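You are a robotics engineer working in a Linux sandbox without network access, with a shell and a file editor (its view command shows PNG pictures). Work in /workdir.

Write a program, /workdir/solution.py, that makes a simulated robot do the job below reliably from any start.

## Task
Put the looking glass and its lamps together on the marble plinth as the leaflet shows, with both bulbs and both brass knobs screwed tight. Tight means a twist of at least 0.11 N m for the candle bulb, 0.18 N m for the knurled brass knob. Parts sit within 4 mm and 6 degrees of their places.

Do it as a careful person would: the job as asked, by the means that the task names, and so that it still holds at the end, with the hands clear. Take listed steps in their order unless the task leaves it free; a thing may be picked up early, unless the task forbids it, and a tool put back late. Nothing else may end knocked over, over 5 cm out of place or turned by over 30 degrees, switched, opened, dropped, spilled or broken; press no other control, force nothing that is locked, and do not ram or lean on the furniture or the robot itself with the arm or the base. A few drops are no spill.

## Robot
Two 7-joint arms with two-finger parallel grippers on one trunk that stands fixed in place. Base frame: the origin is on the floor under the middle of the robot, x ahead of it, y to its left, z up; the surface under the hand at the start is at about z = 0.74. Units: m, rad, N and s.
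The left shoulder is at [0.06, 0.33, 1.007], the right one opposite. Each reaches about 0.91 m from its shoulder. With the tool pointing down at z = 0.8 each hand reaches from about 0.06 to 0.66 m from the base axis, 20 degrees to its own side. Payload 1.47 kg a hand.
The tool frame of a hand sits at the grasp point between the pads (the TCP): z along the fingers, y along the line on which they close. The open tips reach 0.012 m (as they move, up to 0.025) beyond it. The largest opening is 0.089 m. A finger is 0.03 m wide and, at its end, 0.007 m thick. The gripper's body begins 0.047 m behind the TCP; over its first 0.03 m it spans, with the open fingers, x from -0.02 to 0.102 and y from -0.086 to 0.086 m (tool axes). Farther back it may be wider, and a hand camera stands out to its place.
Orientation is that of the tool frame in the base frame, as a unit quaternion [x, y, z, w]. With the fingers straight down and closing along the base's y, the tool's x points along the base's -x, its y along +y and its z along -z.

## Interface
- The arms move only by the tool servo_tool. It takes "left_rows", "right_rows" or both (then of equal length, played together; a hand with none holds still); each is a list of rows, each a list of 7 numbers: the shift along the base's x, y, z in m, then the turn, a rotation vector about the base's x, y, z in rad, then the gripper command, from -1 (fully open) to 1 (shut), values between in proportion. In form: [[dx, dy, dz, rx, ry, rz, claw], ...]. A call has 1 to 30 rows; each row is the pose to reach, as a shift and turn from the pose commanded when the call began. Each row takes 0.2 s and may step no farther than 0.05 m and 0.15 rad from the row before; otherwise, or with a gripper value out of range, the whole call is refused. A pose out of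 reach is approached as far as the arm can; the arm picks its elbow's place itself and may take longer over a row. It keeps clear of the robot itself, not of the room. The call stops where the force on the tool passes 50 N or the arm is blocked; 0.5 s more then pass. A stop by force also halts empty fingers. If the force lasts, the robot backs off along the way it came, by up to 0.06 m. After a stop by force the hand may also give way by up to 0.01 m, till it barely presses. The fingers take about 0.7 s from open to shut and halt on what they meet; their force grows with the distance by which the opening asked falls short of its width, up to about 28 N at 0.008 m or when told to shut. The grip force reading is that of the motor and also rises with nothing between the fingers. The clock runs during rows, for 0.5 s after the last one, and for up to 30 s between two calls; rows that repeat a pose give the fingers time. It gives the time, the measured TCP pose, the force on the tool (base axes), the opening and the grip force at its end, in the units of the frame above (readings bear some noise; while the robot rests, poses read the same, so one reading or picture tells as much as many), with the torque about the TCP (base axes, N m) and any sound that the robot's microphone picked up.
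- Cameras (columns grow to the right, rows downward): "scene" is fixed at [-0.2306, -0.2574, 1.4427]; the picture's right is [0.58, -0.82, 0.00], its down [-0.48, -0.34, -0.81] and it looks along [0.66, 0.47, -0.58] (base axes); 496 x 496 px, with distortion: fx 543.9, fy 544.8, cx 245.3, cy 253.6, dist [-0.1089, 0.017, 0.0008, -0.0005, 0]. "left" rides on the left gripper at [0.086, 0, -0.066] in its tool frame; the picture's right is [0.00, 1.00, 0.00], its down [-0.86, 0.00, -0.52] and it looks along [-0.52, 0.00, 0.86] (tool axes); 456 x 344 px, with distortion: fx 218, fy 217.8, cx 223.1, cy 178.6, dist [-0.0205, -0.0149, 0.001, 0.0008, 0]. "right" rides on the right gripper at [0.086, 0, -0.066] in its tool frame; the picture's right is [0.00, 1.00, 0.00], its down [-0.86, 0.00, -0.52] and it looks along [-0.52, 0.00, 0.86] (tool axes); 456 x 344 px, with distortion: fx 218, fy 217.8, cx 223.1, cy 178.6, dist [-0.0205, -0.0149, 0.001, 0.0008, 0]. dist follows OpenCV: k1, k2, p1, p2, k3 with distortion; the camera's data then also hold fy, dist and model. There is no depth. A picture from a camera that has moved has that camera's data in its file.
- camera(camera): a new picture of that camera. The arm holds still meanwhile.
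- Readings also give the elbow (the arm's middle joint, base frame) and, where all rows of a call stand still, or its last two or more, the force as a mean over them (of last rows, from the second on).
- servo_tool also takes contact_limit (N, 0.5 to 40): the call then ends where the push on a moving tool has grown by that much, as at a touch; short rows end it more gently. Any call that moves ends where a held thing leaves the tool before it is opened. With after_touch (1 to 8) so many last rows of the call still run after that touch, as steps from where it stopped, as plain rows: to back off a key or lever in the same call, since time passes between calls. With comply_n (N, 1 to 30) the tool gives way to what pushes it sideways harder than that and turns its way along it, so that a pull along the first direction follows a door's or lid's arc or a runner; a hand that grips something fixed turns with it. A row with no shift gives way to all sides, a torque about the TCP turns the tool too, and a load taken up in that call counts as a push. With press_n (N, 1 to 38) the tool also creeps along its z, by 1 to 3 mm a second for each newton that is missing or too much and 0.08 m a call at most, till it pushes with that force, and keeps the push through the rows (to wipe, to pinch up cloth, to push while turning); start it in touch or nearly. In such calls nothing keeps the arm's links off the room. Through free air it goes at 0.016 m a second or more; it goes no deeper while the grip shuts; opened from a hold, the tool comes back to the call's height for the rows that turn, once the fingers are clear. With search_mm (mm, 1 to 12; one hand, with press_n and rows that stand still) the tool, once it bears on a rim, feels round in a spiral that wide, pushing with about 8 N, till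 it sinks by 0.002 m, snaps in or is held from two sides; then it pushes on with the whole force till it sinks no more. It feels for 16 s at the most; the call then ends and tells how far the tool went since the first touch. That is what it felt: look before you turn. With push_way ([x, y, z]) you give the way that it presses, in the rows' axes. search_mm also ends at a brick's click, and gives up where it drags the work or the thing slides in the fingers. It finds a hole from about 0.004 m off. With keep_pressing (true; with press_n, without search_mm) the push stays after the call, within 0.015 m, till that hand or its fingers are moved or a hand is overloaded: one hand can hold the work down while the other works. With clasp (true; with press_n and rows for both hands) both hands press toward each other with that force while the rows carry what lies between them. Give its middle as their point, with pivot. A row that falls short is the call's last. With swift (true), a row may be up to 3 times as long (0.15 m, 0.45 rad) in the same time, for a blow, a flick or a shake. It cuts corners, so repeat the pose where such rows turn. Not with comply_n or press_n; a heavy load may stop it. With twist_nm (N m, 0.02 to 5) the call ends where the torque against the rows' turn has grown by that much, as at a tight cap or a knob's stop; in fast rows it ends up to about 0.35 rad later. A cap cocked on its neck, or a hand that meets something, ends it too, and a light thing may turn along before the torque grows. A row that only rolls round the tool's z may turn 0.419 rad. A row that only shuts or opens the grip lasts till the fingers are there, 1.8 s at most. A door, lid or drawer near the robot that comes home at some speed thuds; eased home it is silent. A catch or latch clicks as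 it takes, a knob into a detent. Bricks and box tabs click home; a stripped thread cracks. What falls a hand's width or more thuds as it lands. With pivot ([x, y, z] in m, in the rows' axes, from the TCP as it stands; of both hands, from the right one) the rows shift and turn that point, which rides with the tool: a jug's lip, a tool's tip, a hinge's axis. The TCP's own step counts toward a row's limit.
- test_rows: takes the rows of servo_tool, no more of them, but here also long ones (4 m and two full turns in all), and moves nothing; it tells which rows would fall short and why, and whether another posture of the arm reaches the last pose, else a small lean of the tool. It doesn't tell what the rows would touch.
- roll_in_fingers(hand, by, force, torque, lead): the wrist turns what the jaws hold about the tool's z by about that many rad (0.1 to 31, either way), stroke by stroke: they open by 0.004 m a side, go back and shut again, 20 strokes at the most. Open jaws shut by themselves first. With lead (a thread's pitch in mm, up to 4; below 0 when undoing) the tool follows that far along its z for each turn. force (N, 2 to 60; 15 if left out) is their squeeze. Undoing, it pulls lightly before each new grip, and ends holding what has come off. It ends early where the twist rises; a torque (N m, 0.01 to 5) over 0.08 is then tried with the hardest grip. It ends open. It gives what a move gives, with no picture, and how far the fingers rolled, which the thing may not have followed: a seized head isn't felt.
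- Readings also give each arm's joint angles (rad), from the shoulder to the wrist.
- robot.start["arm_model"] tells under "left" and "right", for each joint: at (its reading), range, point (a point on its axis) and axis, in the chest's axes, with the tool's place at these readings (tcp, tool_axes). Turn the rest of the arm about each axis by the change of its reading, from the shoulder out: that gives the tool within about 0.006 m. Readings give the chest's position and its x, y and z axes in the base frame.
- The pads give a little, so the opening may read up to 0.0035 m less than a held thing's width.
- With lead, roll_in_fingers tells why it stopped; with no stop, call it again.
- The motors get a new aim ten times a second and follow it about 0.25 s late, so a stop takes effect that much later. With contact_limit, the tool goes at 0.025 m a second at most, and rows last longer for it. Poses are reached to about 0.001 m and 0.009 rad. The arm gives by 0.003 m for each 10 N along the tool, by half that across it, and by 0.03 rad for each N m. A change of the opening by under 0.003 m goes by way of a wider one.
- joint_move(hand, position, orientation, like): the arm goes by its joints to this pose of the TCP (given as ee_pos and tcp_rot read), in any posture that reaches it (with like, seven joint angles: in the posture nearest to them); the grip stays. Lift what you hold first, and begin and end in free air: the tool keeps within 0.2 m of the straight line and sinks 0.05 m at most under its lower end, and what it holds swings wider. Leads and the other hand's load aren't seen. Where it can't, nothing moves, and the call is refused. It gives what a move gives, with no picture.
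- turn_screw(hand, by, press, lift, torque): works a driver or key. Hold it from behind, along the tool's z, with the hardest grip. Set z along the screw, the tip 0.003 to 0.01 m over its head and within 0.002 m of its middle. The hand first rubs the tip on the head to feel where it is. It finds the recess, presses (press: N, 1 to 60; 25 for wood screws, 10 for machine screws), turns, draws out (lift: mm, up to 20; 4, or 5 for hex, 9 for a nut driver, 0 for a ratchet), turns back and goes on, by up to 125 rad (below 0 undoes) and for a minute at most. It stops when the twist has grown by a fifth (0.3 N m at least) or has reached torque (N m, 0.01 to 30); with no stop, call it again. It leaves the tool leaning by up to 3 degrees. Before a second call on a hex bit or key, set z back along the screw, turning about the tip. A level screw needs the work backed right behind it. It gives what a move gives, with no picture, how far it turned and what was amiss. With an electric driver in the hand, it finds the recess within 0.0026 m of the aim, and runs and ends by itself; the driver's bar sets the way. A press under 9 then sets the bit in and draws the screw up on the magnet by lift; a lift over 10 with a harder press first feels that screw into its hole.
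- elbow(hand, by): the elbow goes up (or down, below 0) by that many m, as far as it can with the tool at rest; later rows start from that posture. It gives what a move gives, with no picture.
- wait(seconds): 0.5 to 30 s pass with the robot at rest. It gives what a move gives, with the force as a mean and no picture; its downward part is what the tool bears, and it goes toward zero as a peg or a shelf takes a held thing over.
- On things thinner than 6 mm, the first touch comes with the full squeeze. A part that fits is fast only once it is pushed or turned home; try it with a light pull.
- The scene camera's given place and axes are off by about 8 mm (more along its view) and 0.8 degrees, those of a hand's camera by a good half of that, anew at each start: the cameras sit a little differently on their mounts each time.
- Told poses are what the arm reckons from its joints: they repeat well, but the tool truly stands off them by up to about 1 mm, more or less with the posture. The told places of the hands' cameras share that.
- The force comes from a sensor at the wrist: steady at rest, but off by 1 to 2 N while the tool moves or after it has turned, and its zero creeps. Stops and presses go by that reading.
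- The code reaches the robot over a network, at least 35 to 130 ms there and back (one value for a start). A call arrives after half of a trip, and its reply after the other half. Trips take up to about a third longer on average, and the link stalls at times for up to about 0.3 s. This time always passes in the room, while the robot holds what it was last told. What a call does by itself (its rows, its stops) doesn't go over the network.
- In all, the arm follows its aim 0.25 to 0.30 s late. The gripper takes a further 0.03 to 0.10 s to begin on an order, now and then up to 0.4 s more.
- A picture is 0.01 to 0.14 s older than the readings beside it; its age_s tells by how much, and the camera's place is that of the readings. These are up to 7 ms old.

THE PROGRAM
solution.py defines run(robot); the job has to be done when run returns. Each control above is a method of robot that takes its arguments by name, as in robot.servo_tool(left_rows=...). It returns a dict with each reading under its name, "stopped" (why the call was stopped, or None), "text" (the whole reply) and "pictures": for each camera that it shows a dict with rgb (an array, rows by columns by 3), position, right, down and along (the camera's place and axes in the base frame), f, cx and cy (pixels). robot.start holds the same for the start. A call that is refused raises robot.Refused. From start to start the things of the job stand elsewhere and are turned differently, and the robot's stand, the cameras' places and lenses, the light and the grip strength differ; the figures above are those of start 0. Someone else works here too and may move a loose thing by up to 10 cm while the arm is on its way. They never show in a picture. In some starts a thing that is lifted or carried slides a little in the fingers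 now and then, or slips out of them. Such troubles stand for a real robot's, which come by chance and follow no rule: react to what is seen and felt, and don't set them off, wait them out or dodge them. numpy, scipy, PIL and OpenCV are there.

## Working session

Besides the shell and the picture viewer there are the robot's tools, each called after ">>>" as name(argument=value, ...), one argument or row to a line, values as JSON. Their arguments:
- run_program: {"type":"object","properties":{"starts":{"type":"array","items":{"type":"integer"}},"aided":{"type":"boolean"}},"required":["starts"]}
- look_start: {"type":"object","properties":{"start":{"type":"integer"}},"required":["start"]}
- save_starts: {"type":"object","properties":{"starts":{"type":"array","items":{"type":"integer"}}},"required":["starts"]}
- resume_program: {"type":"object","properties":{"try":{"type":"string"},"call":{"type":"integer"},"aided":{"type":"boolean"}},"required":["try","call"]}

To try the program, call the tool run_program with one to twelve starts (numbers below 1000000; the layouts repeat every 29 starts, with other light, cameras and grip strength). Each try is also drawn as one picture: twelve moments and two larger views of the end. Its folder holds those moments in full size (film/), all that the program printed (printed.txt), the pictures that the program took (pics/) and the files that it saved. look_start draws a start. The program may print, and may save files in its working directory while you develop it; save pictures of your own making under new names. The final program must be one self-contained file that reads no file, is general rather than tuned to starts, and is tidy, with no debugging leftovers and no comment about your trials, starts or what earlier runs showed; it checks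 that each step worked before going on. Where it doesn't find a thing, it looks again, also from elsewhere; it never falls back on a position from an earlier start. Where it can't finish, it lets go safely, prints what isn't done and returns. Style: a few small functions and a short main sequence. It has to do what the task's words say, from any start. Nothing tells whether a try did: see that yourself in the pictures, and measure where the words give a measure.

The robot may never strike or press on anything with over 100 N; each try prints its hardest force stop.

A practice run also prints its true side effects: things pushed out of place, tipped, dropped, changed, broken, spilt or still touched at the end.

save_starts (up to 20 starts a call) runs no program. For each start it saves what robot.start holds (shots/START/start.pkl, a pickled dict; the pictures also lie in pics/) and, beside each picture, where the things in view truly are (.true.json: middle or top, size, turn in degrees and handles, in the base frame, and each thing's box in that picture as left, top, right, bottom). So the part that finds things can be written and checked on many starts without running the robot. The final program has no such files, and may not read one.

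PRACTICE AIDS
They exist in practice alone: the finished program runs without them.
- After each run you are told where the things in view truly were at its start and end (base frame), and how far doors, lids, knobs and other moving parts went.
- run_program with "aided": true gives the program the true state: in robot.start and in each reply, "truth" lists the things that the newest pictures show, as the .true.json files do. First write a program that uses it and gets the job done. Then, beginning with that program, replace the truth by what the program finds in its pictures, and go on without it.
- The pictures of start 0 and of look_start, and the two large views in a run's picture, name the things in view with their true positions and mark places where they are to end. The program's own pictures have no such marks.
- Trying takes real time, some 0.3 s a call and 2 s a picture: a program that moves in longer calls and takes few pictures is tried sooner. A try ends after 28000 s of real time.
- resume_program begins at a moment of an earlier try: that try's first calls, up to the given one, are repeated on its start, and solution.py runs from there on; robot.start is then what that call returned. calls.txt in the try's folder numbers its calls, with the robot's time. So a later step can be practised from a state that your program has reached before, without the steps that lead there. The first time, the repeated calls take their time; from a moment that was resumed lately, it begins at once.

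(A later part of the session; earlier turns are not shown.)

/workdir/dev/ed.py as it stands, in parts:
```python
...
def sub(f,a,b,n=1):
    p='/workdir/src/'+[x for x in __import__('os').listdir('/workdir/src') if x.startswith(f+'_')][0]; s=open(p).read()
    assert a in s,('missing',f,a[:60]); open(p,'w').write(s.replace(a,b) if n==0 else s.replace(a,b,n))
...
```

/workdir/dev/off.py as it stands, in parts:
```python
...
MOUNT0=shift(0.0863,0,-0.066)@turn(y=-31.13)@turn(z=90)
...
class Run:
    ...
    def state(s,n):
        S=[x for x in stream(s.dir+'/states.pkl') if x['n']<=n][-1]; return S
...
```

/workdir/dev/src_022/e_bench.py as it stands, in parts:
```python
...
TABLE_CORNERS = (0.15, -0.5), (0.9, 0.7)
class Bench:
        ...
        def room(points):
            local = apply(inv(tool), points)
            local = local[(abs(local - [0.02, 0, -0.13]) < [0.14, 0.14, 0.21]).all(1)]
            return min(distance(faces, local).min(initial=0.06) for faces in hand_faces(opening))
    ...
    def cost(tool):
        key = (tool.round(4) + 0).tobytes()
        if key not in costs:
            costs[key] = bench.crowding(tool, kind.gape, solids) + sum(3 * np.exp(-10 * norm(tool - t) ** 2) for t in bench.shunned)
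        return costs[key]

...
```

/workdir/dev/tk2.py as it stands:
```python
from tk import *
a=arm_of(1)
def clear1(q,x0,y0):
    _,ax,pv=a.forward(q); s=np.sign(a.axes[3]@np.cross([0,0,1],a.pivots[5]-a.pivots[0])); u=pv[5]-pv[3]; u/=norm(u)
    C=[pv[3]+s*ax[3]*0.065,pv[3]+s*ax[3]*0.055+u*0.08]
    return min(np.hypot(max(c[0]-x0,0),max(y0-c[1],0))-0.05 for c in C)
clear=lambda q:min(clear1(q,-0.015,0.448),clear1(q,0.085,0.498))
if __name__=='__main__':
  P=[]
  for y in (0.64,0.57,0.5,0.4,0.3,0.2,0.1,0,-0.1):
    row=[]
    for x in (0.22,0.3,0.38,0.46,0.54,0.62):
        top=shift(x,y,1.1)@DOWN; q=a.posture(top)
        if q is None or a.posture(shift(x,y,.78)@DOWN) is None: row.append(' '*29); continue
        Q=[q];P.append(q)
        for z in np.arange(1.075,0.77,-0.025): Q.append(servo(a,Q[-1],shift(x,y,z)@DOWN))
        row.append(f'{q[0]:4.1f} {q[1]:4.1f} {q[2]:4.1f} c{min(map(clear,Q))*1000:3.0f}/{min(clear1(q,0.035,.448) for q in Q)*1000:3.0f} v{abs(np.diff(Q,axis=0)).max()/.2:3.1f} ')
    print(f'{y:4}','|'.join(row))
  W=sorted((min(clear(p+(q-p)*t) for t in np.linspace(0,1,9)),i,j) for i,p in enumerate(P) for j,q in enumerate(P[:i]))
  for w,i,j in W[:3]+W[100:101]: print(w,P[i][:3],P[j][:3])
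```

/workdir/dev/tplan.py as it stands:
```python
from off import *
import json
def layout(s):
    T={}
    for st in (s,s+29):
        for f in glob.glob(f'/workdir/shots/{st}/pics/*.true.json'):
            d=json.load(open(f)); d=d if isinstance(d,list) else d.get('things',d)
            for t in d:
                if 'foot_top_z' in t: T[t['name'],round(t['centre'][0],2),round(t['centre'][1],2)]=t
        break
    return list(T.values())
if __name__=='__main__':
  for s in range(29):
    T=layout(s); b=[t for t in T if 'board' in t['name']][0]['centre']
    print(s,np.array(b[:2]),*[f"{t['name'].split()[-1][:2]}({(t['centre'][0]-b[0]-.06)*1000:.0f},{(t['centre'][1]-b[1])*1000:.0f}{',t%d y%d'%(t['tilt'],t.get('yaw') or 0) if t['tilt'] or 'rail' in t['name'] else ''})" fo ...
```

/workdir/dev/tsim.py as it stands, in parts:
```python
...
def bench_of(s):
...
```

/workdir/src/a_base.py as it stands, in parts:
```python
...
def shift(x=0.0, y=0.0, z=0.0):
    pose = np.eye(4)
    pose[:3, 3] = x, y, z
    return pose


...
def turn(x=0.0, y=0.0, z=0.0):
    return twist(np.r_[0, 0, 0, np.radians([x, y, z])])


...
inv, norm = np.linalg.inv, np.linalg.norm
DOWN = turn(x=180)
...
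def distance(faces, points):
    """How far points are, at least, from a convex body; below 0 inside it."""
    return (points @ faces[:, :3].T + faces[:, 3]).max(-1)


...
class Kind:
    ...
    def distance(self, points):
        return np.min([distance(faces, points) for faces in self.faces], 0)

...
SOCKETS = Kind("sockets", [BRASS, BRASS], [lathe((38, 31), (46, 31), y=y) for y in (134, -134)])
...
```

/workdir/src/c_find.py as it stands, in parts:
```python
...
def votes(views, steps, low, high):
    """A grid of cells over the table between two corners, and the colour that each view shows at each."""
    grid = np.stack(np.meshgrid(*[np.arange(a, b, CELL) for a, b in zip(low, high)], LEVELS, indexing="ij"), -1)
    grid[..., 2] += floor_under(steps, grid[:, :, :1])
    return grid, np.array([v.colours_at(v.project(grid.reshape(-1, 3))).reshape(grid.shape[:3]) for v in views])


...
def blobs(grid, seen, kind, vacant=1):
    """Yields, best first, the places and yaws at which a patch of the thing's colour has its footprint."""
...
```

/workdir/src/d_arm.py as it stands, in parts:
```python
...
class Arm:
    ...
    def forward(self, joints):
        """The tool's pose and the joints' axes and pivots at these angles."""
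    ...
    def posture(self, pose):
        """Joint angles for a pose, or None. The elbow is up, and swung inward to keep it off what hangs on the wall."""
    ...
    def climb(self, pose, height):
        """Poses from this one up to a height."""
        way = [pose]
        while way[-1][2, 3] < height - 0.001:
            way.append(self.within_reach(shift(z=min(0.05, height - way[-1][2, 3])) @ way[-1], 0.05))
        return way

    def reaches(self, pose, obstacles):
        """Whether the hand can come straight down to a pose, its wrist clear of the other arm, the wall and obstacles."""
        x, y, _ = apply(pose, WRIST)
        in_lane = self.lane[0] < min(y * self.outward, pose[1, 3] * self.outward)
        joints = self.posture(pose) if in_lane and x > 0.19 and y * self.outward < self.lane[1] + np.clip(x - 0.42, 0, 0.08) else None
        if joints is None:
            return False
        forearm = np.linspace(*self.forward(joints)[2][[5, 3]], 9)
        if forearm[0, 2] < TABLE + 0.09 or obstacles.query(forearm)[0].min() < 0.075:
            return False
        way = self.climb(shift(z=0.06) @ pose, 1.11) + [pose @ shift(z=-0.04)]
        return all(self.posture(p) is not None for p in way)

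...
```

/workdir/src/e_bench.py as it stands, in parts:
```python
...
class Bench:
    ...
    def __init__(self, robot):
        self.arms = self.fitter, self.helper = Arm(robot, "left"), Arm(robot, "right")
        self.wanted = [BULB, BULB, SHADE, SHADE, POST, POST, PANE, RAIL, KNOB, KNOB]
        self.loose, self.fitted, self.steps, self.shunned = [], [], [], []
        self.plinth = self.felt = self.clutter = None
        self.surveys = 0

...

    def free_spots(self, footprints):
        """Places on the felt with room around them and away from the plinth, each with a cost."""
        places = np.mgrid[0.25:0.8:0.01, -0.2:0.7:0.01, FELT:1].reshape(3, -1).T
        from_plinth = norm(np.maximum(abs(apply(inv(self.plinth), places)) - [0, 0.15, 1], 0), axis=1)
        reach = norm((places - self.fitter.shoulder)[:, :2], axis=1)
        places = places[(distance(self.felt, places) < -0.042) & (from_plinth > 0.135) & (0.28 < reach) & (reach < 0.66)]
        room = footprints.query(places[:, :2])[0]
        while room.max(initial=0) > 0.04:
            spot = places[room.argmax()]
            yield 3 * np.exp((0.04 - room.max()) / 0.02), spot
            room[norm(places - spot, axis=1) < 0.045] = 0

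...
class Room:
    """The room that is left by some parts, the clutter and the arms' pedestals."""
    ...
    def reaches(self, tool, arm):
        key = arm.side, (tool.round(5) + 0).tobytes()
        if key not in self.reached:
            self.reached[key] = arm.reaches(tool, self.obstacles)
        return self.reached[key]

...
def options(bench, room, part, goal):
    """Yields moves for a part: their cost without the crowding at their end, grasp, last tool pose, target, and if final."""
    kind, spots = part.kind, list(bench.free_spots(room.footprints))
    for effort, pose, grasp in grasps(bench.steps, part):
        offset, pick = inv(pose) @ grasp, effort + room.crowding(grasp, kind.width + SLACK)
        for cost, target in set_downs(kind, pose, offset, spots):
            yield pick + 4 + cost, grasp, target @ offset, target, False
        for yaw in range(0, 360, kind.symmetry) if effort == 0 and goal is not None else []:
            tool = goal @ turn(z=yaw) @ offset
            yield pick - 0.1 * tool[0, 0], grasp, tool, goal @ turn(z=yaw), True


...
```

```bash
cd /workdir/dev; cat hooks.py; cat tsim.py; cat ed.py; cat off.py; cat build.sh; cat treg.py
```

```text
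# ================================================================ DEV HOOKS
import sys as _sys, pickle as _pk, time as _time, traceback as _tb, os as _os
np.set_printoptions(precision=4, suppress=True, linewidth=220)
cv2.setNumThreads(1)
_S = dict(truth=[], n=0, t=0, calls=0, troubles=0, cap=4500, log=None)
def _log(*a): print(f"[{_S['t']:.0f}|c{_S['calls']}|v{_S['n']}]", *a, file=_S['log'])
def _mid(kind, pose):
    P = kind.points; return apply(pose, (P.min(0) + P.max(0)) / 2)
def _cmp(kind, pose):
    c = _mid(kind, pose); T = [t for t in _S['truth'] if t['name'].endswith(kind.name) and 'centre' in t]
    s = f"{kind.name}@{c.round(4)} lean {lean(pose):.1f}"
    if not T: return s
    t = min(T, key=lambda t: norm(t['centre'] - c))
    return s + f" ERR {((c - t['centre']) * 1000).round(1)} true tilt {t.get('tilt')}" + (f" yaw {heading(pose[:,0]):.1f}/{t.get('yaw')}" if kind not in ROUND else '')
def _wrap(owner, name, after=None, before=None):
    f = owner[name] if isinstance(owner, dict) else getattr(owner, name)
    def g(*a, **k):
        b = before(*a, **k) if before else None
        r = f(*a, **k)
        if after: after(r, b, *a, **k)
        return r
    if isinstance(owner, dict): owner[name] = g
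    else: setattr(owner, name, g)
class _Cut(Exception): pass
class _Robot:
    def __init__(s, r): s.r = r; s.start = r.start; s.Refused = r.Refused
    def __getattr__(s, n):
        def f(**k):
            _S['calls'] += 1
            if _time.time() - _S['t0'] > _S['cap'] or _S['troubles'] > 12: raise _Cut()
            try: r = getattr(s.r, n)(**k)
            except s.r.Refused as e: _log('REFUSED', n, str(k)[:300], e); raise
            if n == 'camera': _S['truth'] = r.get('truth') or []; _S['pic'] = r['pictures'][k['camera']]
            else:
                _S['t'] = r['t']; h = k.get('hand') or ('left' if 'left_rows' in k else 'right' if 'right_rows' in k else None)
                if h: print(_S['calls'], n, h, r['t'], r[h+'_ee_pos'], 'F', r[h+'_force'], 'M', r[h+'_moment'], 'w', r[h+'_gripper_width'], r[h+'_finger_force'], 'q', r[h+'_joint angles'], 'el', r[h+'_elbow'], r['stopped'] or '', file=_S['raw'])
                extra = [x for x in r['text'].split('\n') if not x.startswith(('t:', 'left_', 'right_', 'chest')) and 'joints allow' not in x and "row's line" not in x]
                if extra: _log('   ', n, h, extra)
            return r
        return f
def _look(v, b, arm):
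    tag = [f.name for f in _tb.extract_stack() if f.name not in ('g', '_look', '<listcomp>')][-2:]
    _pk.dump(dict(n=_S['n'], call=_S['calls'], t=_S['t'], tag='/'.join(tag), hand=arm.side, T=arm.pose, w=arm.opening, mount=arm.mount, white=arm.white, truth=_S['truth'],
                  load=arm.load and (arm.load.kind.name, arm.load.pose), pic={**{k: x for k, x in _S['pic'].items() if k != 'rgb'}, 'png': cv2.imencode('.png', _S['pic']['rgb'])[1]}), _S['views']); _S['views'].flush(); _S['n'] += 1
def _state(b): _pk.dump(dict(n=_S['n'], felt=b.felt, steps=b.steps, clutter=b.clutter, plinth=b.plinth, loose=[(p.kind.name, p.pose, p.score) for p in b.loose], fitted=[(p.kind.name, p.pose) for p in b.fitted]), _S['states']); _S['states'].flush()
_G = globals()
_wrap(Arm, 'look', _look)
_wrap(Bench, 'notice', lambda r, old, b, *a: ([_log('  found', f'{p.score:.2f}', _cmp(p.kind, p.pose)) for p in b.loose if p not in old], _state(b)), lambda b, *a: list(b.loose))
_wrap(Bench, 'survey', before=lambda *a: _log('SURVEY'))
_wrap(_G, 'calibrate', lambda r, b, views, p: _log('calib', views[0].arm.side, r[:3, 3], f'{heading(r[:,0]):.2f}', f'like {likeness(views, PLINTH, r):.2f}'))
_wrap(_G, 'move', before=lambda b, k, g, n: _log('== MOVE', k.name, None if g is None else g[:3, 3], f'real {_time.time()-_S["t0"]:.0f} cpu {_time.process_time():.0f}'))
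_wrap(_G, 'plan', lambda r, _, b, room, part, goal: _log('  plan', r[0].side, f'pick {r[1][:2,3].round(3)} yaw {heading(r[1][:,0]):.0f} tilt {lean(r[1]@DOWN):.0f} c {room.crowding(r[1], part.kind.width+SLACK):.1f} ->', r[2][:3, 3].round(3), f'lean {lean(r[2]):.0f}', 'FINAL' if r[3] else ''))
_wrap(_G, 'approach', lambda r, _, b, room, arm, part, g, views: _log('  approach', 'REPLAN' if r is None else '', _cmp(part.kind, part.pose), 'like', [round(float(likeness([v], part.kind, part.pose)), 2) for v in views[-2:]]))
_wrap(_G, 'lower', lambda r, _, arm, *a, **k: _log(f'  lower -> {r*1000:.1f}', arm.reply[arm.side + '_force']))
_wrap(_G, 'screw_in', lambda r, z, arm, *a: _log('  screw ->', r, f'dz {(arm.pose[2,3]-z)*1000:.1f}'), lambda arm, *a: arm.pose[2, 3])
def _fitted(p, _, views, kind, goal, axes, *a):
    if axes == [0, 1, 2]: _log('  confirm', f'{likeness(views, kind, p):.2f}', (gap(goal, p)[:3] * 1000).round(1), 'goal', _cmp(kind, goal))
_wrap(_G, 'fit', _fitted)
_wrap(_G, 'square_frame', before=lambda b: _log('  SQUARE', [(t['name'][-4:], t['centre'], t['yaw'], t['tilt']) for t in _S['truth'] if t['name'][-4:] in ('post', 'rail')]))
_oi = Trouble.__init__
Trouble.__init__ = lambda s, *a: (_oi(s, *a), _log('TROUBLE', *a), _S.update(troubles=_S['troubles'] + 1))[0]
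_run = run
def run(robot):
    _S.update(log=open('log.txt', 'w', buffering=1), raw=open('raw.txt', 'w', buffering=1), views=open('views.pkl', 'wb'), states=open('states.pkl', 'wb'), t0=_time.time())
    _sys.stdout = _S['log']
    try: _run(_Robot(robot))
    except _Cut: _log('CUT')
    except Exception: _log(_tb.format_exc())
    _log('END', f'real {_time.time()-_S["t0"]:.0f} cpu {_time.process_time():.0f}')
# plan the whole job offline from the true layout
from tplan import *
import tk2
cv2.setNumThreads(1)
def bench_of(s):
    b=Bench(types.SimpleNamespace(start=pickle.load(open(f'/workdir/shots/{s}/start.pkl','rb')))); T=layout(s)
    B=np.array([t for t in T if 'felt' in t['name']][0]['centre'][:2]); b.plinth=shift(B[0]+.06,B[1],MARBLE); b.fitted=[Part(PLINTH,b.plinth)]
    b.felt=faces_of(apply(shift(*B),box(160,390,9000))); b.steps=[(faces_of(apply(b.plinth,box(38,163,9000))),MARBLE-FELT),(b.felt,FELT-TABLE)]; b.fitter.lane=-0.22,B[1]+0.39
    b.loose=[Part(POST,shift(B[0]-.13,B[1]+y,.758)@turn(y=90)) for y in(.28,.35)]+[Part(PANE,shift(B[0]+.13,B[1]+.285,FELT)@turn(z=90))]
    C=[np.zeros((1,3))]
    for t in T:
        k=KIND.get(t['name'].split()[-1])
        if 'leaflet' in t['name']: C.append(apply(shift(*t['centre'][:2])@turn(z=(t['yaw']+180)%180-90),np.array([(-.096+.17*u,v,.74+.265*u) for u in np.linspace(0,1,20) for v in np.linspace(-.21,.21,30)])))
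        if k in(BULB,SHADE,KNOB,RAIL):
            R=turn(z=t['yaw']-(90 if t['tilt'] else 0))@turn(y=t['tilt']); b.loose.append(Part(k,shift(*t['centre']-mid(k,R))@R))
    b.clutter=np.vstack(C); return b
def fake_move(b,kind,goal,near):
    b.shunned=[]; part=min((p for p in b.loose if p.kind is kind),key=lambda p:norm(p.place-near)); out=[]
    for _ in range(5):
        room=Room(b,[o for o in b.fitted+b.loose if o is not part]); arm,g,t,final=plan(b,room,part,goal)
        pose=min(grasps(b.steps,part),key=lambda w:norm(w[2]-g))[1]; tool=t@inv(pose)@g
        c=room.crowding(g,kind.width+SLACK),room.crowding(tool,kind.gape); tk2.a=b.fitter
        e=min(tk2.clear1(arm.posture(p),b.plinth[0,3]-.53,b.plinth[1,3]+.33) for x in (g,tool) for p in arm.climb(x,1.1)) if arm is b.fitter else 1
        out.append(arm.side[0].upper()+(f't{lean(g@DOWN):.0f}' if lean(part.pose)<12 and lean(g@DOWN)>5 else '')+(f'({c[0]:.0f},{c[1]:.0f})' if max(c)>2.5 else '')+(f'!e{e*1000:.0f}' if e<0.03 else ''))
        if final and arm.posture(shift(z=max(ENTRY[kind][0],.07)+.025)@tool) is None: out.append('TOO HIGH')
        part.pose=t
        if final: b.loose.remove(part); b.fitted.append(part)
        if final or goal is None: break
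    OUT.append(('clr-' if goal is None else '')+kind.name[:2]+':'+''.join(out))
if __name__=='__main__':
  import off; off.move=fake_move
  for s in eval(sys.argv[1]):
    b=bench_of(s); OUT=[]; t0=time.time()
    try:
        for kind,along,height in STEPS:
            goal=b.plinth@shift(0,along,height)@turn(z=90-90*np.sign(along)); clear_the_way(b,Part(kind,goal)); fake_move(b,kind,goal,goal[:2,3])
    except Trouble as e: OUT.append('TROUBLE '+str(e))
    print(s,' '.join(o for o in OUT if not o.endswith(':L') and o!='po:LL' or 'clr' in o),f'{time.time()-t0:.0f}s',flush=True)
import re
def sub(f,a,b,n=1):
    p='/workdir/src/'+[x for x in __import__('os').listdir('/workdir/src') if x.startswith(f+'_')][0]; s=open(p).read()
    assert a in s,('missing',f,a[:60]); open(p,'w').write(s.replace(a,b) if n==0 else s.replace(a,b,n))
def fn(f,name,new):
    """replace a function or method"""
    p='/workdir/src/'+[x for x in __import__('os').listdir('/workdir/src') if x.startswith(f+'_')][0]; s=open(p).read()
    m=re.search(r'^( *)def '+name+r'\(.*\n(?:\n*\1 .*\n)*',s,re.M); assert m,name
    open(p,'w').write(s[:m.start()]+(new.strip('\n')+'\n' if new else '')+(s[m.end():] if new else s[m.end():].lstrip('\n')))
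import sys,glob,pickle,time,types
import numpy as np
np.set_printoptions(precision=3,suppress=True,linewidth=200)
exec(compile(''.join(open(f).read() for f in sorted(glob.glob('/workdir/src/*.py'))),'src','exec'))
from PIL import Image
MOUNT0=shift(0.0863,0,-0.066)@turn(y=-31.13)@turn(z=90)
def load(s):
    D=pickle.load(open(f'/workdir/runs/017_start{s}/survey.pkl' if isinstance(s,int) else s,'rb'))
    A={h:types.SimpleNamespace(side=h,mount=MOUNT0.copy(),white=None,load=None) for h in('left','right')}; V=[]
    for h in A:
        S=[l for l in D['log'] if l['hand']==h and l['tag']=='survey']
        if S: l=S[4+(h=='right')]; a=A[h]; a.pose=l['T']; a.opening=l['w']; View(a,l['pic'])
    for l in D['log']:
        a=A[l['hand']]; a.pose=l['T']; a.opening=l['w']; v=View(a,l['pic']); v.rgb=l['pic']['rgb']; v.tag=l['tag']; v.truth=l['truth']; V.append(v)
    return A,V
def truths(V):
    T={}
    for v in V:
        for t in v.truth:
            if 'foot_top_z' in t: T[t['name'],round(t['centre'][0],3),round(t['centre'][1],3)]=t
    return list(T.values())
PAL=np.array([(0,110,0),(90,90,160),(200,200,200),(255,255,200),(255,100,255),(200,160,100),(255,220,0),(200,50,0),(0,255,255),(0,0,0)],np.uint8)
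def sheet(ims,cols,out='/workdir/v/a.jpg'):
    h=max(i.shape[0] for i in ims)+3; w=max(i.shape[1] for i in ims)+3; M=np.zeros((-(-len(ims)//cols)*h,cols*w,3),np.uint8)
    for k,i in enumerate(ims): M[k//cols*h:k//cols*h+i.shape[0],k%cols*w:k%cols*w+i.shape[1]]=i
    Image.fromarray(M).save(out,quality=92)
def crop(v,kind,pose,size=300,img=None,pad=1.3,dots=True):
    _,px,_,_=outline(v,kind,pose)[:4]; c=(px.min(0)+px.max(0))/2; k=size/(np.ptp(px,axis=0).max()*pad+6); M=np.array([[k,0,size/2-k*c[0]],[0,k,size/2-k*c[1]]])
    im=cv2.warpAffine(((v.rgb/255.)**.7*255).astype(np.uint8) if img is None else img,M,(size,size),flags=cv2.INTER_CUBIC)
    for p in (px@M[:,:2].T+M[:,2])[:9999*dots]: cv2.circle(im,tuple((p*16).astype(int)),12,(0,255,255),-1,cv2.LINE_AA,4)
    return im
KIND={k.name:k for k in (PLINTH,BULB,SHADE,POST,PANE,RAIL,KNOB)}
def mid(kind,pose):
    P=np.vstack(kind.pieces); return apply(pose,(P.min(0)+P.max(0))/2)
def stream(f):
    f=open(f,'rb')
    while True:
        try: yield pickle.load(f)
        except (EOFError,pickle.UnpicklingError): return
class Run:
    def __init__(s,r,st):
        s.dir=f'/workdir/runs/{r:03d}_start{st}'; s.L=list(stream(s.dir+'/views.pkl')); s.c={}
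        s.A={h:types.SimpleNamespace(side=h,mount=[l for l in s.L if l['hand']==h][-1]['mount'],white=[l for l in s.L if l['hand']==h][-1]['white']) for h in {l['hand'] for l in s.L}}
    def __getitem__(s,i):
        if isinstance(i,slice): return [s[j] for j in range(*i.indices(len(s.L)))]
        if i not in s.c:
            l=s.L[i]; a=s.A[l['hand']]; a.pose=l['T']; a.opening=l["w"]; a.load=l["load"]; pic=dict(l['pic'],rgb=cv2.imdecode(l['pic']['png'],1)); v=View(a,pic); v.rgb=pic['rgb']; v.tag=l['tag']; v.truth=l['truth']; v.n=i; v.w=l['w']
            v.load=l['load'] and Part(KIND[l['load'][0]],l['load'][1]); s.c[i]=v
        return s.c[i]
    def state(s,n):
        S=[x for x in stream(s.dir+'/states.pkl') if x['n']<=n][-1]; return S
    def bench(s,n,st=0):
        S=s.state(n); b=Bench(types.SimpleNamespace(start=pickle.load(open(f'/workdir/shots/{st}/start.pkl','rb'))))
        b.felt,b.clutter,b.plinth=S['felt'],S['clutter'],S['plinth']; b.loose=[Part(KIND[k],p,sc) for k,p,sc in S['loose']]; b.fitted=[Part(KIND[k],p) for k,p in S['fitted']]
        b.steps=[(faces_of(apply(b.plinth,box(38,163,9000))),MARBLE-FELT),(b.felt,FELT-TABLE)]; b.fitter.lane=-0.22,b.plinth[1,3]+0.39
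        for p in b.fitted[1:]: b.wanted.remove(p.kind)
        return b
def true_of(v,kind,pose):
    T=[t for t in v.truth if t['name'].endswith(kind.name) and 'centre' in t]; c=mid(kind,pose)
    return min(T,key=lambda t:norm(t['centre']-c)) if T else None
def full(v,parts=(),k=1,labels=False):
    im=PAL[np.where(v.colours>0,np.log2(np.maximum(v.colours,1)),9).astype(int)] if labels else ((v.rgb/255.)**.7*255).astype(np.uint8)
    im=cv2.resize(im,None,fx=k,fy=k,interpolation=cv2.INTER_CUBIC)
    for p in parts:
        for q in outline(v,p.kind,p.pose)[1][::2]: cv2.circle(im,tuple((((q+.5)*k-.5)*16).astype(int)),10,(0,255,255),-1,cv2.LINE_AA,4)
    cv2.putText(im,str(getattr(v,'n','')),(3,12),0,.45,(255,255,0)); return im
cd /workdir; cat src/*.py > solution.py; [ "$1" = final ] || cat dev/hooks.py >> solution.py; [ -n "$2" ] && cat $2 >> solution.py; python -m py_compile solution.py; wc -l solution.py
# replay every survey/scan of a run through notice(); list errors and false/missed parts
from off import *
cv2.setNumThreads(1)
r=int(sys.argv[1])
for st in map(int,sys.argv[2:]):
    R=Run(r,st); SS=list(stream(R.dir+'/states.pkl')); E=[]; t0=time.time()
    for k,S in enumerate(SS):
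        n=S['n']; b=R.bench(n,st%29); tag=R.L[n-1]['tag']
        if k==0 or 'table' in tag:
            V=R[:n] if k==0 else R[n-12:n]; b.loose=[]
            if k==0: b.felt=None; b.steps=b.steps[:1]
            b.survey(V); new=b.loose
            if any(map(b.lacks,b.wanted)): print(st,n,'survey lacks',[x.name for x in set(b.wanted) if b.lacks(x)])
        else:
            i=n
            while i>n-4 and 'around' in R.L[i-1]['tag']: i-=1
            V=R[i:n]; prev=[Part(KIND[a],p,s) for a,p,s in SS[k-1]['loose']]; fresh=[p for p in b.loose if not any(np.allclose(p.pose,q.pose) for q in prev)]
            c=np.mean([v.tool[:2,3] for v in V],0); c=min(fresh,key=lambda p:norm(p.place-c)).place if fresh else c
            gone=[p for p in b.loose if norm(p.place-c)<0.12]; b.loose=old=[p for p in b.loose if p not in gone]
            b.notice(V,*votes(V,b.steps,c-0.22,c+0.22),[],c); new=[p for p in b.loose if p not in old]
            for p in gone:
                if not any(q.kind is p.kind and norm(q.place-p.place)<0.02 for q in new): print(st,n,'LOST',p.kind.name,p.place,round(p.score,2),round(norm(p.place-c),3))
        T=types.SimpleNamespace(truth=[t for v in V for t in v.truth])
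        for p in new:
            t=true_of(T,p.kind,p.pose)
            if t is None: continue
            e=norm(mid(p.kind,p.pose)-t['centre'])*1000; dl=abs(lean(p.pose)-t['tilt']); dl=min(dl,abs(180-lean(p.pose)-t['tilt'])) if p.kind in(SHADE,RAIL) else dl; E.append(e)
            if e>(6 if k==0 else 3.5) or dl>10: print(st,n,'BAD',p.kind.name,p.place,f's {p.score:.2f} e {e:.1f} lean {lean(p.pose):.0f}/{t["tilt"]}')
    print(st,'n',len(E),'median',np.median(E).round(1),f'{(time.time()-t0)/len(SS):.1f}s each',flush=True)
```

```bash
cd /workdir/dev; python - <<'E'
from ed import *
sub('e',"self.loose, self.fitted, self.steps, self.shunned = [], [], [], []","self.loose, self.fitted, self.steps, self.shunned, self.faults = [], [], [], [], []")
E
cat > tmap.py <<'E'
from tsim import *
b=bench_of(int(sys.argv[1])); room=Room(b,b.fitted)
for arm in b.arms:
  print(arm.side)
  for y in np.arange(0.62,-0.36,-0.06):
    row=''
    for x in np.arange(0.2,0.8,0.03):
        n=sum(arm.reaches(shift(x,y,0.775)@turn(z=a)@DOWN,KDTree(room.solids)) for a in (0,90,180,270))
        row+=str(n)
    print(f'{y:5.2f}',row)
E
python tmap.py 9
```

```text
left
 0.62 000000004444444444000
 0.56 004444444444444444000
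 0.50 000044444444444444400
 0.44 000004444444444443300
 0.38 000000333333333333330
 0.32 000000333333333333330
 0.26 000003333333333333300
 0.20 000003444444444444400
 0.14 000444444444444444400
 0.08 444444444444444444000
 0.02 444444444444444440000
-0.04 444444444444444400000
-0.10 444444444444444000000
-0.16 444444444444400000000
-0.22 444444444440000000000
-0.28 000000000000000000000
-0.34 000000000000000000000
right
 0.62 000000000000000000000
 0.56 000000000000000000000
 0.50 000000000000000000000
 0.44 000000000000000000000
 0.38 000000000000000000000
 0.32 000000000000000000000
 0.26 000000000000000000000
 0.20 444444444444000000000
 0.14 444444444444440000000
 0.08 444444444444444000000
 0.02 444444444444444440000
-0.04 444444444444444444000
-0.10 004444444444444444000
-0.16 000044444444444444400
-0.22 000004444444444443300
-0.28 000000333333333333330
-0.34 000000333333333333330
```

```bash
cd /workdir/dev; cat > t1.py <<'E'
from tsim import *
b=bench_of(9); room=Room(b,b.fitted); arm=b.fitter; print(arm.limits, arm.pivots)
for x in (0.24,0.276,0.3,0.33,0.36,0.39):
    pose=shift(x,0.285,0.775)@DOWN
    j=arm.posture(pose); print(x,j)
    if j is not None:
        fa=np.linspace(*arm.forward(j)[2][[5,3]],9); print('  forearm',fa[0],fa[-1],KDTree(room.solids).query(fa)[0])
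    for p in arm.climb(shift(z=0.06)@pose,1.11): print('   ',p[:3,3],arm.posture(p))
E
python t1.py; python tplan.py 2>/dev/null | head -40; cat tplan.py | head -20
```

```text
[[-2.994  2.994]
 [-1.965  1.999]
 [-2.994  2.994]
 [ 0.008  3.099]
 [-2.994  2.994]
 [-1.598  3.047]
 [-2.994  2.994]] [[ 0.06   0.33   1.007]
 [ 0.06   0.33   1.007]
 [-0.059  0.411  1.262]
 [-0.014  0.399  1.287]
 [ 0.315  0.283  1.329]
 [ 0.315  0.283  1.329]
 [ 0.386  0.256  1.232]]
0.24 None
    [0.24  0.285 0.835] None
    [0.255 0.281 0.885] [-0.553 -1.304  0.774  2.956  0.748  1.438 -0.423]
    [0.255 0.281 0.935] [-0.553 -1.276  0.614  2.842  0.584  1.524 -0.383]
    [0.255 0.281 0.985] [-0.553 -1.225  0.503  2.708  0.471  1.609 -0.35 ]
    [0.255 0.281 1.035] [-0.553 -1.159  0.427  2.559  0.393  1.696 -0.322]
    [0.255 0.281 1.085] [-0.553 -1.083  0.374  2.397  0.337  1.785 -0.298]
    [0.255 0.281 1.11 ] [-0.553 -1.041  0.354  2.311  0.315  1.831 -0.286]
0.276 None
    [0.276 0.285 0.835] None
    [0.276 0.285 0.885] [-0.593 -1.161  0.785  2.911  0.731  1.329 -0.427]
    [0.276 0.285 0.935] [-0.593 -1.167  0.641  2.803  0.588  1.444 -0.392]
    [0.276 0.285 0.985] [-0.593 -1.136  0.535  2.674  0.481  1.546 -0.362]
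    [0.276 0.285 1.035] [-0.593 -1.084  0.46   2.528  0.404  1.644 -0.335]
    [0.276 0.285 1.085] [-0.593 -1.018  0.406  2.369  0.348  1.741 -0.31 ]
    [0.276 0.285 1.11 ] [-0.593 -0.98   0.386  2.284  0.326  1.79  -0.298]
0.3 None
    [0.3   0.285 0.835] [-0.613 -0.878  0.934  2.932  0.817  1.012 -0.416]
    [0.3   0.285 0.885] [-0.613 -1.002  0.792  2.856  0.695  1.213 -0.398]
    [0.3   0.285 0.935] [-0.613 -1.041  0.667  2.753  0.578  1.358 -0.372]
    [0.3   0.285 0.985] [-0.613 -1.03   0.569  2.629  0.483  1.476 -0.346]
    [0.3   0.285 1.035] [-0.613 -0.994  0.496  2.488  0.41   1.586 -0.321]
    [0.3   0.285 1.085] [-0.613 -0.938  0.443  2.332  0.355  1.691 -0.296]
    [0.3   0.285 1.11 ] [-0.613 -0.905  0.422  2.248  0.333  1.743 -0.284]
0.33 [-0.424 -0.258  0.696  2.929  0.392  0.443 -0.103]
  forearm [0.254 0.277 1.022] [0.041 0.285 1.3  ] [0.127 0.102 0.076 0.058 0.07  0.099 0.135 0.171 0.205]
    [0.33  0.285 0.835] [-0.633 -0.666  0.899  2.857  0.686  0.866 -0.342]
    [0.33  0.285 0.885] [-0.633 -0.818  0.796  2.784  0.628  1.091 -0.349]
    [0.33  0.285 0.935] [-0.633 -0.884  0.692  2.686  0.545  1.258 -0.335]
    [0.33  0.285 0.985] [-0.633 -0.897  0.605  2.568  0.468  1.395 -0.315]
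    [0.33  0.285 1.035] [-0.633 -0.878  0.537  2.431  0.405  1.517 -0.294]
    [0.33  0.285 1.085] [-0.633 -0.835  0.486  2.279  0.354  1.632 -0.271]
    [0.33  0.285 1.11 ] [-0.633 -0.806  0.466  2.196  0.332  1.689 -0.259]
0.36 [-0.229 -0.123  0.407  2.84   0.12   0.417  0.064]
  forearm [0.284 0.29  1.022] [0.076 0.313 1.304] [0.153 0.127 0.101 0.081 0.082 0.104 0.136 0.174 0.213]
    [0.36  0.285 0.835] [-0.65  -0.482  0.866  2.777  0.535  0.766 -0.249]
    [0.36  0.285 0.885] [-0.65  -0.646  0.794  2.706  0.538  0.993 -0.284]
    [0.36  0.285 0.935] [-0.65  -0.731  0.711  2.613  0.493  1.172 -0.286]
    [0.36  0.285 0.985] [-0.65  -0.763  0.636  2.5    0.438  1.322 -0.275]
    [0.36  0.285 1.035] [-0.65  -0.759  0.574  2.368  0.386  1.455 -0.259]
    [0.36  0.285 1.085] [-0.65  -0.728  0.527  2.218  0.341  1.579 -0.238]
    [0.36  0.285 1.11 ] [-0.649 -0.704  0.508  2.137  0.321  1.639 -0.226]
0.39 [-0.053 -0.027  0.192  2.74   0.012  0.428  0.127]
  forearm [0.315 0.294 1.022] [0.104 0.322 1.301] [0.183 0.156 0.13  0.107 0.1   0.111 0.136 0.169 0.206]
    [0.39  0.285 0.835] [-0.451 -0.271  0.615  2.7    0.248  0.68  -0.05 ]
    [0.39  0.285 0.885] [-0.663 -0.487  0.791  2.625  0.431  0.92  -0.207]
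    [0.39  0.285 0.935] [-0.663 -0.584  0.727  2.535  0.423  1.103 -0.226]
    [0.39  0.285 0.985] [-0.663 -0.63   0.664  2.426  0.391  1.26  -0.226]
    [0.39  0.285 1.035] [-0.663 -0.638  0.61   2.298  0.353  1.401 -0.215]
    [0.39  0.285 1.085] [-0.663 -0.616  0.567  2.151  0.316  1.531 -0.198]
    [0.39  0.285 1.11 ] [-0.663 -0.596  0.551  2.07   0.298  1.594 -0.187]
0 [0.405 0.218] bu(81,-40) bu(-196,-401) sh(-139,-95) sh(-52,-218) kn(-74,-359) kn(-5,-301) ra(-105,58,t0 y102)
1 [0.455 0.118] bu(-104,-186) bu(92,-355) sh(-215,-146) sh(32,-237) kn(-34,-359) kn(-110,-462,t73 y-73) ra(-141,18,t0 y-139)
2 [0.455 0.118] bu(107,-338) bu(-217,-327) sh(81,-237) sh(-49,-349) kn(-37,-208) kn(-121,-2) ra(-196,46,t0 y84)
3 [0.555 0.168] bu(80,-15) bu(128,-274,t95 y-78) sh(-101,-472,t90 y172) sh(6,-281) kn(-123,-142) kn(-111,-279) ra(-154,-8,t0 y-35)
4 [0.455 0.118] bu(-113,-307) bu(-53,-272) sh(-218,-234) sh(-90,-169) kn(-147,144) kn(-96,-377) ra(-164,14,t0 y-140)
5 [0.455 0.168] bu(-35,-435,t95 y28) bu(-234,-136) sh(28,-290) sh(-138,-102) kn(-52,211) kn(-213,24) ra(-174,167,t0 y4)
6 [0.405 0.218] bu(-145,-416,t78 y17) bu(-1,-245) sh(-201,-191) sh(-56,-490,t90 y9) kn(-19,211) kn(159,-5,t111 y71) ra(-211,-6,t0 y77)
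7 [0.405 0.118] bu(-244,2) bu(-150,-353) sh(80,-221) sh(-57,-353) kn(-76,131) kn(-83,-450) ra(-167,130,t0 y-99)
8 [0.455 0.118] bu(-112,-397) bu(-206,-282) sh(-82,-302) sh(65,-291) kn(-117,-118) kn(-163,-59) ra(-101,92,t0 y-92)
9 [0.405 0.218] bu(-79,-304) bu(70,-407) sh(-31,-478,t90 y171) sh(-215,-113) kn(-94,-46) kn(90,-190) ra(-189,67,t0 y-99)
10 [0.405 0.118] bu(67,-365) bu(-160,-378) sh(-70,-361) sh(18,-272) kn(-192,-73) kn(52,-201) ra(-72,147,t0 y90)
11 [0.455 0.168] bu(-240,-185) bu(-18,-387) sh(-67,-257) sh(131,-284) kn(-242,-121) kn(-170,-50) ra(-182,108,t0 y-117)
12 [0.455 0.118] bu(-144,-367) bu(-70,-237) sh(86,-227) sh(1,-313) kn(-194,-123) kn(-84,-446) ra(-175,34,t0 y-8)
13 [0.555 0.168] bu(114,-342) bu(-198,-293) sh(-20,-481) sh(-14,-330) kn(-242,147) kn(-81,-297) ra(-107,58,t0 y100)
14 [0.505 0.168] bu(-98,-157) bu(-228,-180) sh(-90,-443) sh(-197,-261) kn(-206,-437) kn(-173,-172) ra(-135,126,t0 y-109)
15 [0.455 0.168] bu(-213,-77) bu(48,-404) sh(-37,-250) sh(-194,-295) kn(-80,8) kn(-155,-400) ra(-174,-183,t0 y5)
16 [0.455 0.118] bu(-109,7) bu(-189,-154) sh(-72,-236) sh(-146,-439) kn(0,-379) kn(-96,-105) ra(-208,14,t0 y-70)
17 [0.505 0.218] bu(109,-258) bu(-43,-420) sh(-109,45) sh(76,-371) kn(-198,138) kn(-215,-338) ra(-149,-148,t0 y-37)
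18 [0.405 0.168] bu(93,-56) bu(-215,-325) sh(-77,-212) sh(87,-123) kn(-158,-463,t70 y129) kn(-218,86) ra(-110,90,t0 y-70)
19 [0.405 0.168] bu(66,-349) bu(-200,-244) sh(-213,-366) sh(-51,-248) kn(-91,228) kn(-84,107) ra(-148,-28,t0 y108)
20 [0.455 0.118] bu(-238,-232) bu(-123,-358) sh(-97,-100) sh(56,-367) kn(-191,-18) kn(-219,-102) ra(-163,146,t0 y50)
21 [0.455 0.118] bu(88,-81) bu(142,-149,t61 y-152) sh(-93,-328) sh(50,-252) kn(-203,-175) kn(-212,-57) ra(-167,183,t0 y-176)
22 [0.455 0.118] bu(-101,-94) bu(90,-172) sh(-15,-224) sh(-88,-344) kn(-217,-318) kn(123,-292) ra(-197,-35,t0 y94)
23 [0.405 0.168] bu(-217,-333) bu(132,-290) sh(58,-284) sh(-109,-388) kn(76,-358) kn(-120,90) ra(-82,-96,t0 y-86)
24 [0.455 0.118] bu(-49,-215) bu(-104,-292) sh(63,-338) sh(-35,-368) kn(-233,-387) kn(-93,122) ra(-114,-95,t0 y99)
25 [0.455 0.118] bu(-202,-330) bu(-87,-231) sh(-132,-137) sh(-10,-488,t90 y-2) kn(-96,147) kn(141,-36,t180 y-148) ra(-148,-3,t0 y180)
26 [0.405 0.168] bu(-94,-17) bu(-192,-316) sh(82,-269) sh(-80,-469) kn(85,44) kn(-67,-203) ra(-205,92,t0 y-55)
27 [0.405 0.118] bu(-189,-150) bu(-136,-217) sh(24,-297) sh(-132,-472,t90 y-177) kn(-213,-376) kn(-234,-292) ra(-162,136,t0 y103)
28 [0.555 0.218] bu(-28,-247) bu(48,-348) sh(-206,-179) sh(-17,-469) kn(91,112) kn(96,38) ra(-169,-58,t0 y-1)
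from off import *
import json
def layout(s):
    T={}
    for st in (s,s+29):
        for f in glob.glob(f'/workdir/shots/{st}/pics/*.true.json'):
            d=json.load(open(f)); d=d if isinstance(d,list) else d.get('things',d)
            for t in d:
                if 'foot_top_z' in t: T[t['name'],round(t['centre'][0],2),round(t['centre'][1],2)]=t
        break
    return list(T.values())
if __name__=='__main__':
  for s in range(29):
    T=layout(s); b=[t for t in T if 'board' in t['name']][0]['centre']
    print(s,np.array(b[:2]),*[f"{t['name'].split()[-1][:2]}({(t['centre'][0]-b[0]-.06)*1000:.0f},{(t['centre'][1]-b[1])*1000:.0f}{',t%d y%d'%(t['tilt'],t.get('yaw') or 0) if t['tilt'] or 'rail' in t['name'] else ''})" for t in sorted(T,key=lambda t:t['name']) if any(n in t['name'] for n in('bulb','shade','knob','rail'))])
```

```bash
cd /workdir/dev; python - <<'E'
from ed import *
sub('e',"""        reach = norm((places - self.fitter.shoulder)[:, :2], axis=1)
        places = places[(distance(self.felt, places) < -0.042) & (from_plinth > 0.135) & (0.28 < reach) & (reach < 0.66)]""",
"""        reach = norm((places - self.fitter.shoulder)[:, :2], axis=1)
        in_reach = (0.34 - kind.hold / 3 < reach) & (reach < 0.66)
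        places = places[(distance(self.felt, places) < -0.042) & (from_plinth > 0.135) & in_reach]""")
sub('e','''    def free_spots(self, footprints):
        """Places on the felt with room around them and away from the plinth, each with a cost."""''','''    def free_spots(self, footprints, kind):
        """Places on the felt, each with a cost, where the left hand has room to take such a part from above."""''')
sub('e',"bench.free_spots(room.footprints)","bench.free_spots(room.footprints, kind)")
sub('d',"min(y * self.outward, pose[1, 3] * self.outward)","min(y * self.outward, pose[1, 3] * self.outward + 0.05)")
E
(python tsim.py "[9,10]" & python tsim.py "[18,23]"; wait)
```

```text
Traceback (most recent call last):
  File "/workdir/dev/tsim.py", line 36, in <module>
    goal=b.plinth@shift(0,along,height)@turn(z=90-90*np.sign(along)); clear_the_way(b,Part(kind,goal)); fake_move(b,kind,goal,goal[:2,3])
                                                                                                        ~~~~~~~~~^^^^^^^^^^^^^^^^^^^^^^^^
  File "/workdir/dev/tsim.py", line 20, in fake_move
    room=Room(b,[o for o in b.fitted+b.loose if o is not part]); arm,g,t,final=plan(b,room,part,goal)
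                                                                               ~~~~^^^^^^^^^^^^^^^^^^
  File "src", line 839, in plan
  File "src", line 826, in options
UnboundLocalError: cannot access local variable 'kind' where it is not associated with a value
Traceback (most recent call last):
  File "/workdir/dev/tsim.py", line 36, in <module>
    goal=b.plinth@shift(0,along,height)@turn(z=90-90*np.sign(along)); clear_the_way(b,Part(kind,goal)); fake_move(b,kind,goal,goal[:2,3])
                                                                                                        ~~~~~~~~~^^^^^^^^^^^^^^^^^^^^^^^^
  File "/workdir/dev/tsim.py", line 20, in fake_move
    room=Room(b,[o for o in b.fitted+b.loose if o is not part]); arm,g,t,final=plan(b,room,part,goal)
                                                                               ~~~~^^^^^^^^^^^^^^^^^^
  File "src", line 839, in plan
  File "src", line 826, in options
UnboundLocalError: cannot access local variable 'kind' where it is not associated with a value
```

```bash
cd /workdir/dev; python - <<'E'
from ed import *
sub('e',"bench.free_spots(room.footprints, kind)","bench.free_spots(room.footprints, part.kind)")
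E
(python tsim.py "[9,10]" & python tsim.py "[18,23]"; wait)
```

```text
9 sh:RL ra:Rt25L 22s
18 kn:Lt25L kn:RL 27s
10 bu:RL bu:Lt25L sh:RL ra:Lt25L kn:Lt25L 24s
23 ra:LL kn:Rt25L 27s
```

```bash
cd /workdir/dev; ls ../runs | tail -30 | tr '\n' ' '; cat > t2.py <<'E'
from off import *
import os
for d in sorted(glob.glob('/workdir/runs/022_start*')):
    if not os.path.isdir(d): continue
    st=int(d.split('start')[1]); R=Run(22,st); R.A['left'].mount=MOUNT0.copy(); V=R[:6]
    B=list(itertools.islice(blobs(*votes(V,[],*TABLE_CORNERS),SOCKETS),2)); S=R.state(99)
    print(st,S['plinth'][:2,3],B)
E
python t2.py
```

```text
015_start0 016_start0 017_start0 017_start1 017_start10 017_start11 017_start2 017_start3 017_start4 017_start5 017_start6 017_start7 017_start8 017_start9 018_start3 019_start3 020_start3 021_start0 021_start1 021_start6 022_start0 022_start1 022_start10 022_start18 022_start21 022_start25 022_start28 022_start3 022_start5 022_start6 Traceback (most recent call last):
  File "/workdir/dev/t2.py", line 5, in <module>
    st=int(d.split('start')[1]); R=Run(22,st); R.A['left'].mount=MOUNT0.copy(); V=R[:6]
                                               ~~~^^^^^^^^
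KeyError: 'left'
```

```bash
cd /workdir/dev; sed -i "s/R=Run(22,st); R.A/R=Run(22,st)\n    if 'left' not in R.A: continue\n    R.A/" t2.py; python t2.py
```

```text
1 [0.515 0.117] [(array([0.516, 0.124]), np.float64(0.0)), (array([ 0.648, -0.014]), np.float64(90.0))]
10 [0.465 0.118] [(array([0.462, 0.124]), np.float64(0.0)), (array([0.384, 0.142]), np.float64(144.0))]
18 [0.464 0.167] [(array([0.468, 0.178]), np.float64(0.0)), (array([0.336, 0.304]), np.float64(90.0))]
21 [0.516 0.119] [(array([0.516, 0.124]), np.float64(0.0)), (array([0.42, 0.16]), np.float64(135.0))]
25 [0.515 0.118] [(array([0.522, 0.118]), np.float64(0.0)), (array([0.474, 0.118]), np.float64(18.0))]
3 [0.615 0.169] [(array([0.618, 0.166]), np.float64(0.0)), (array([0.558, 0.172]), np.float64(153.0))]
5 [0.514 0.169] [(array([0.516, 0.172]), np.float64(0.0)), (array([0.474, 0.436]), np.float64(18.0))]
6 [0.465 0.218] [(array([0.462, 0.226]), np.float64(0.0)), (array([ 0.42 , -0.032]), np.float64(162.0))]
```

```bash
cd /workdir; sh dev/build.sh
```

```text
1133 solution.py
```

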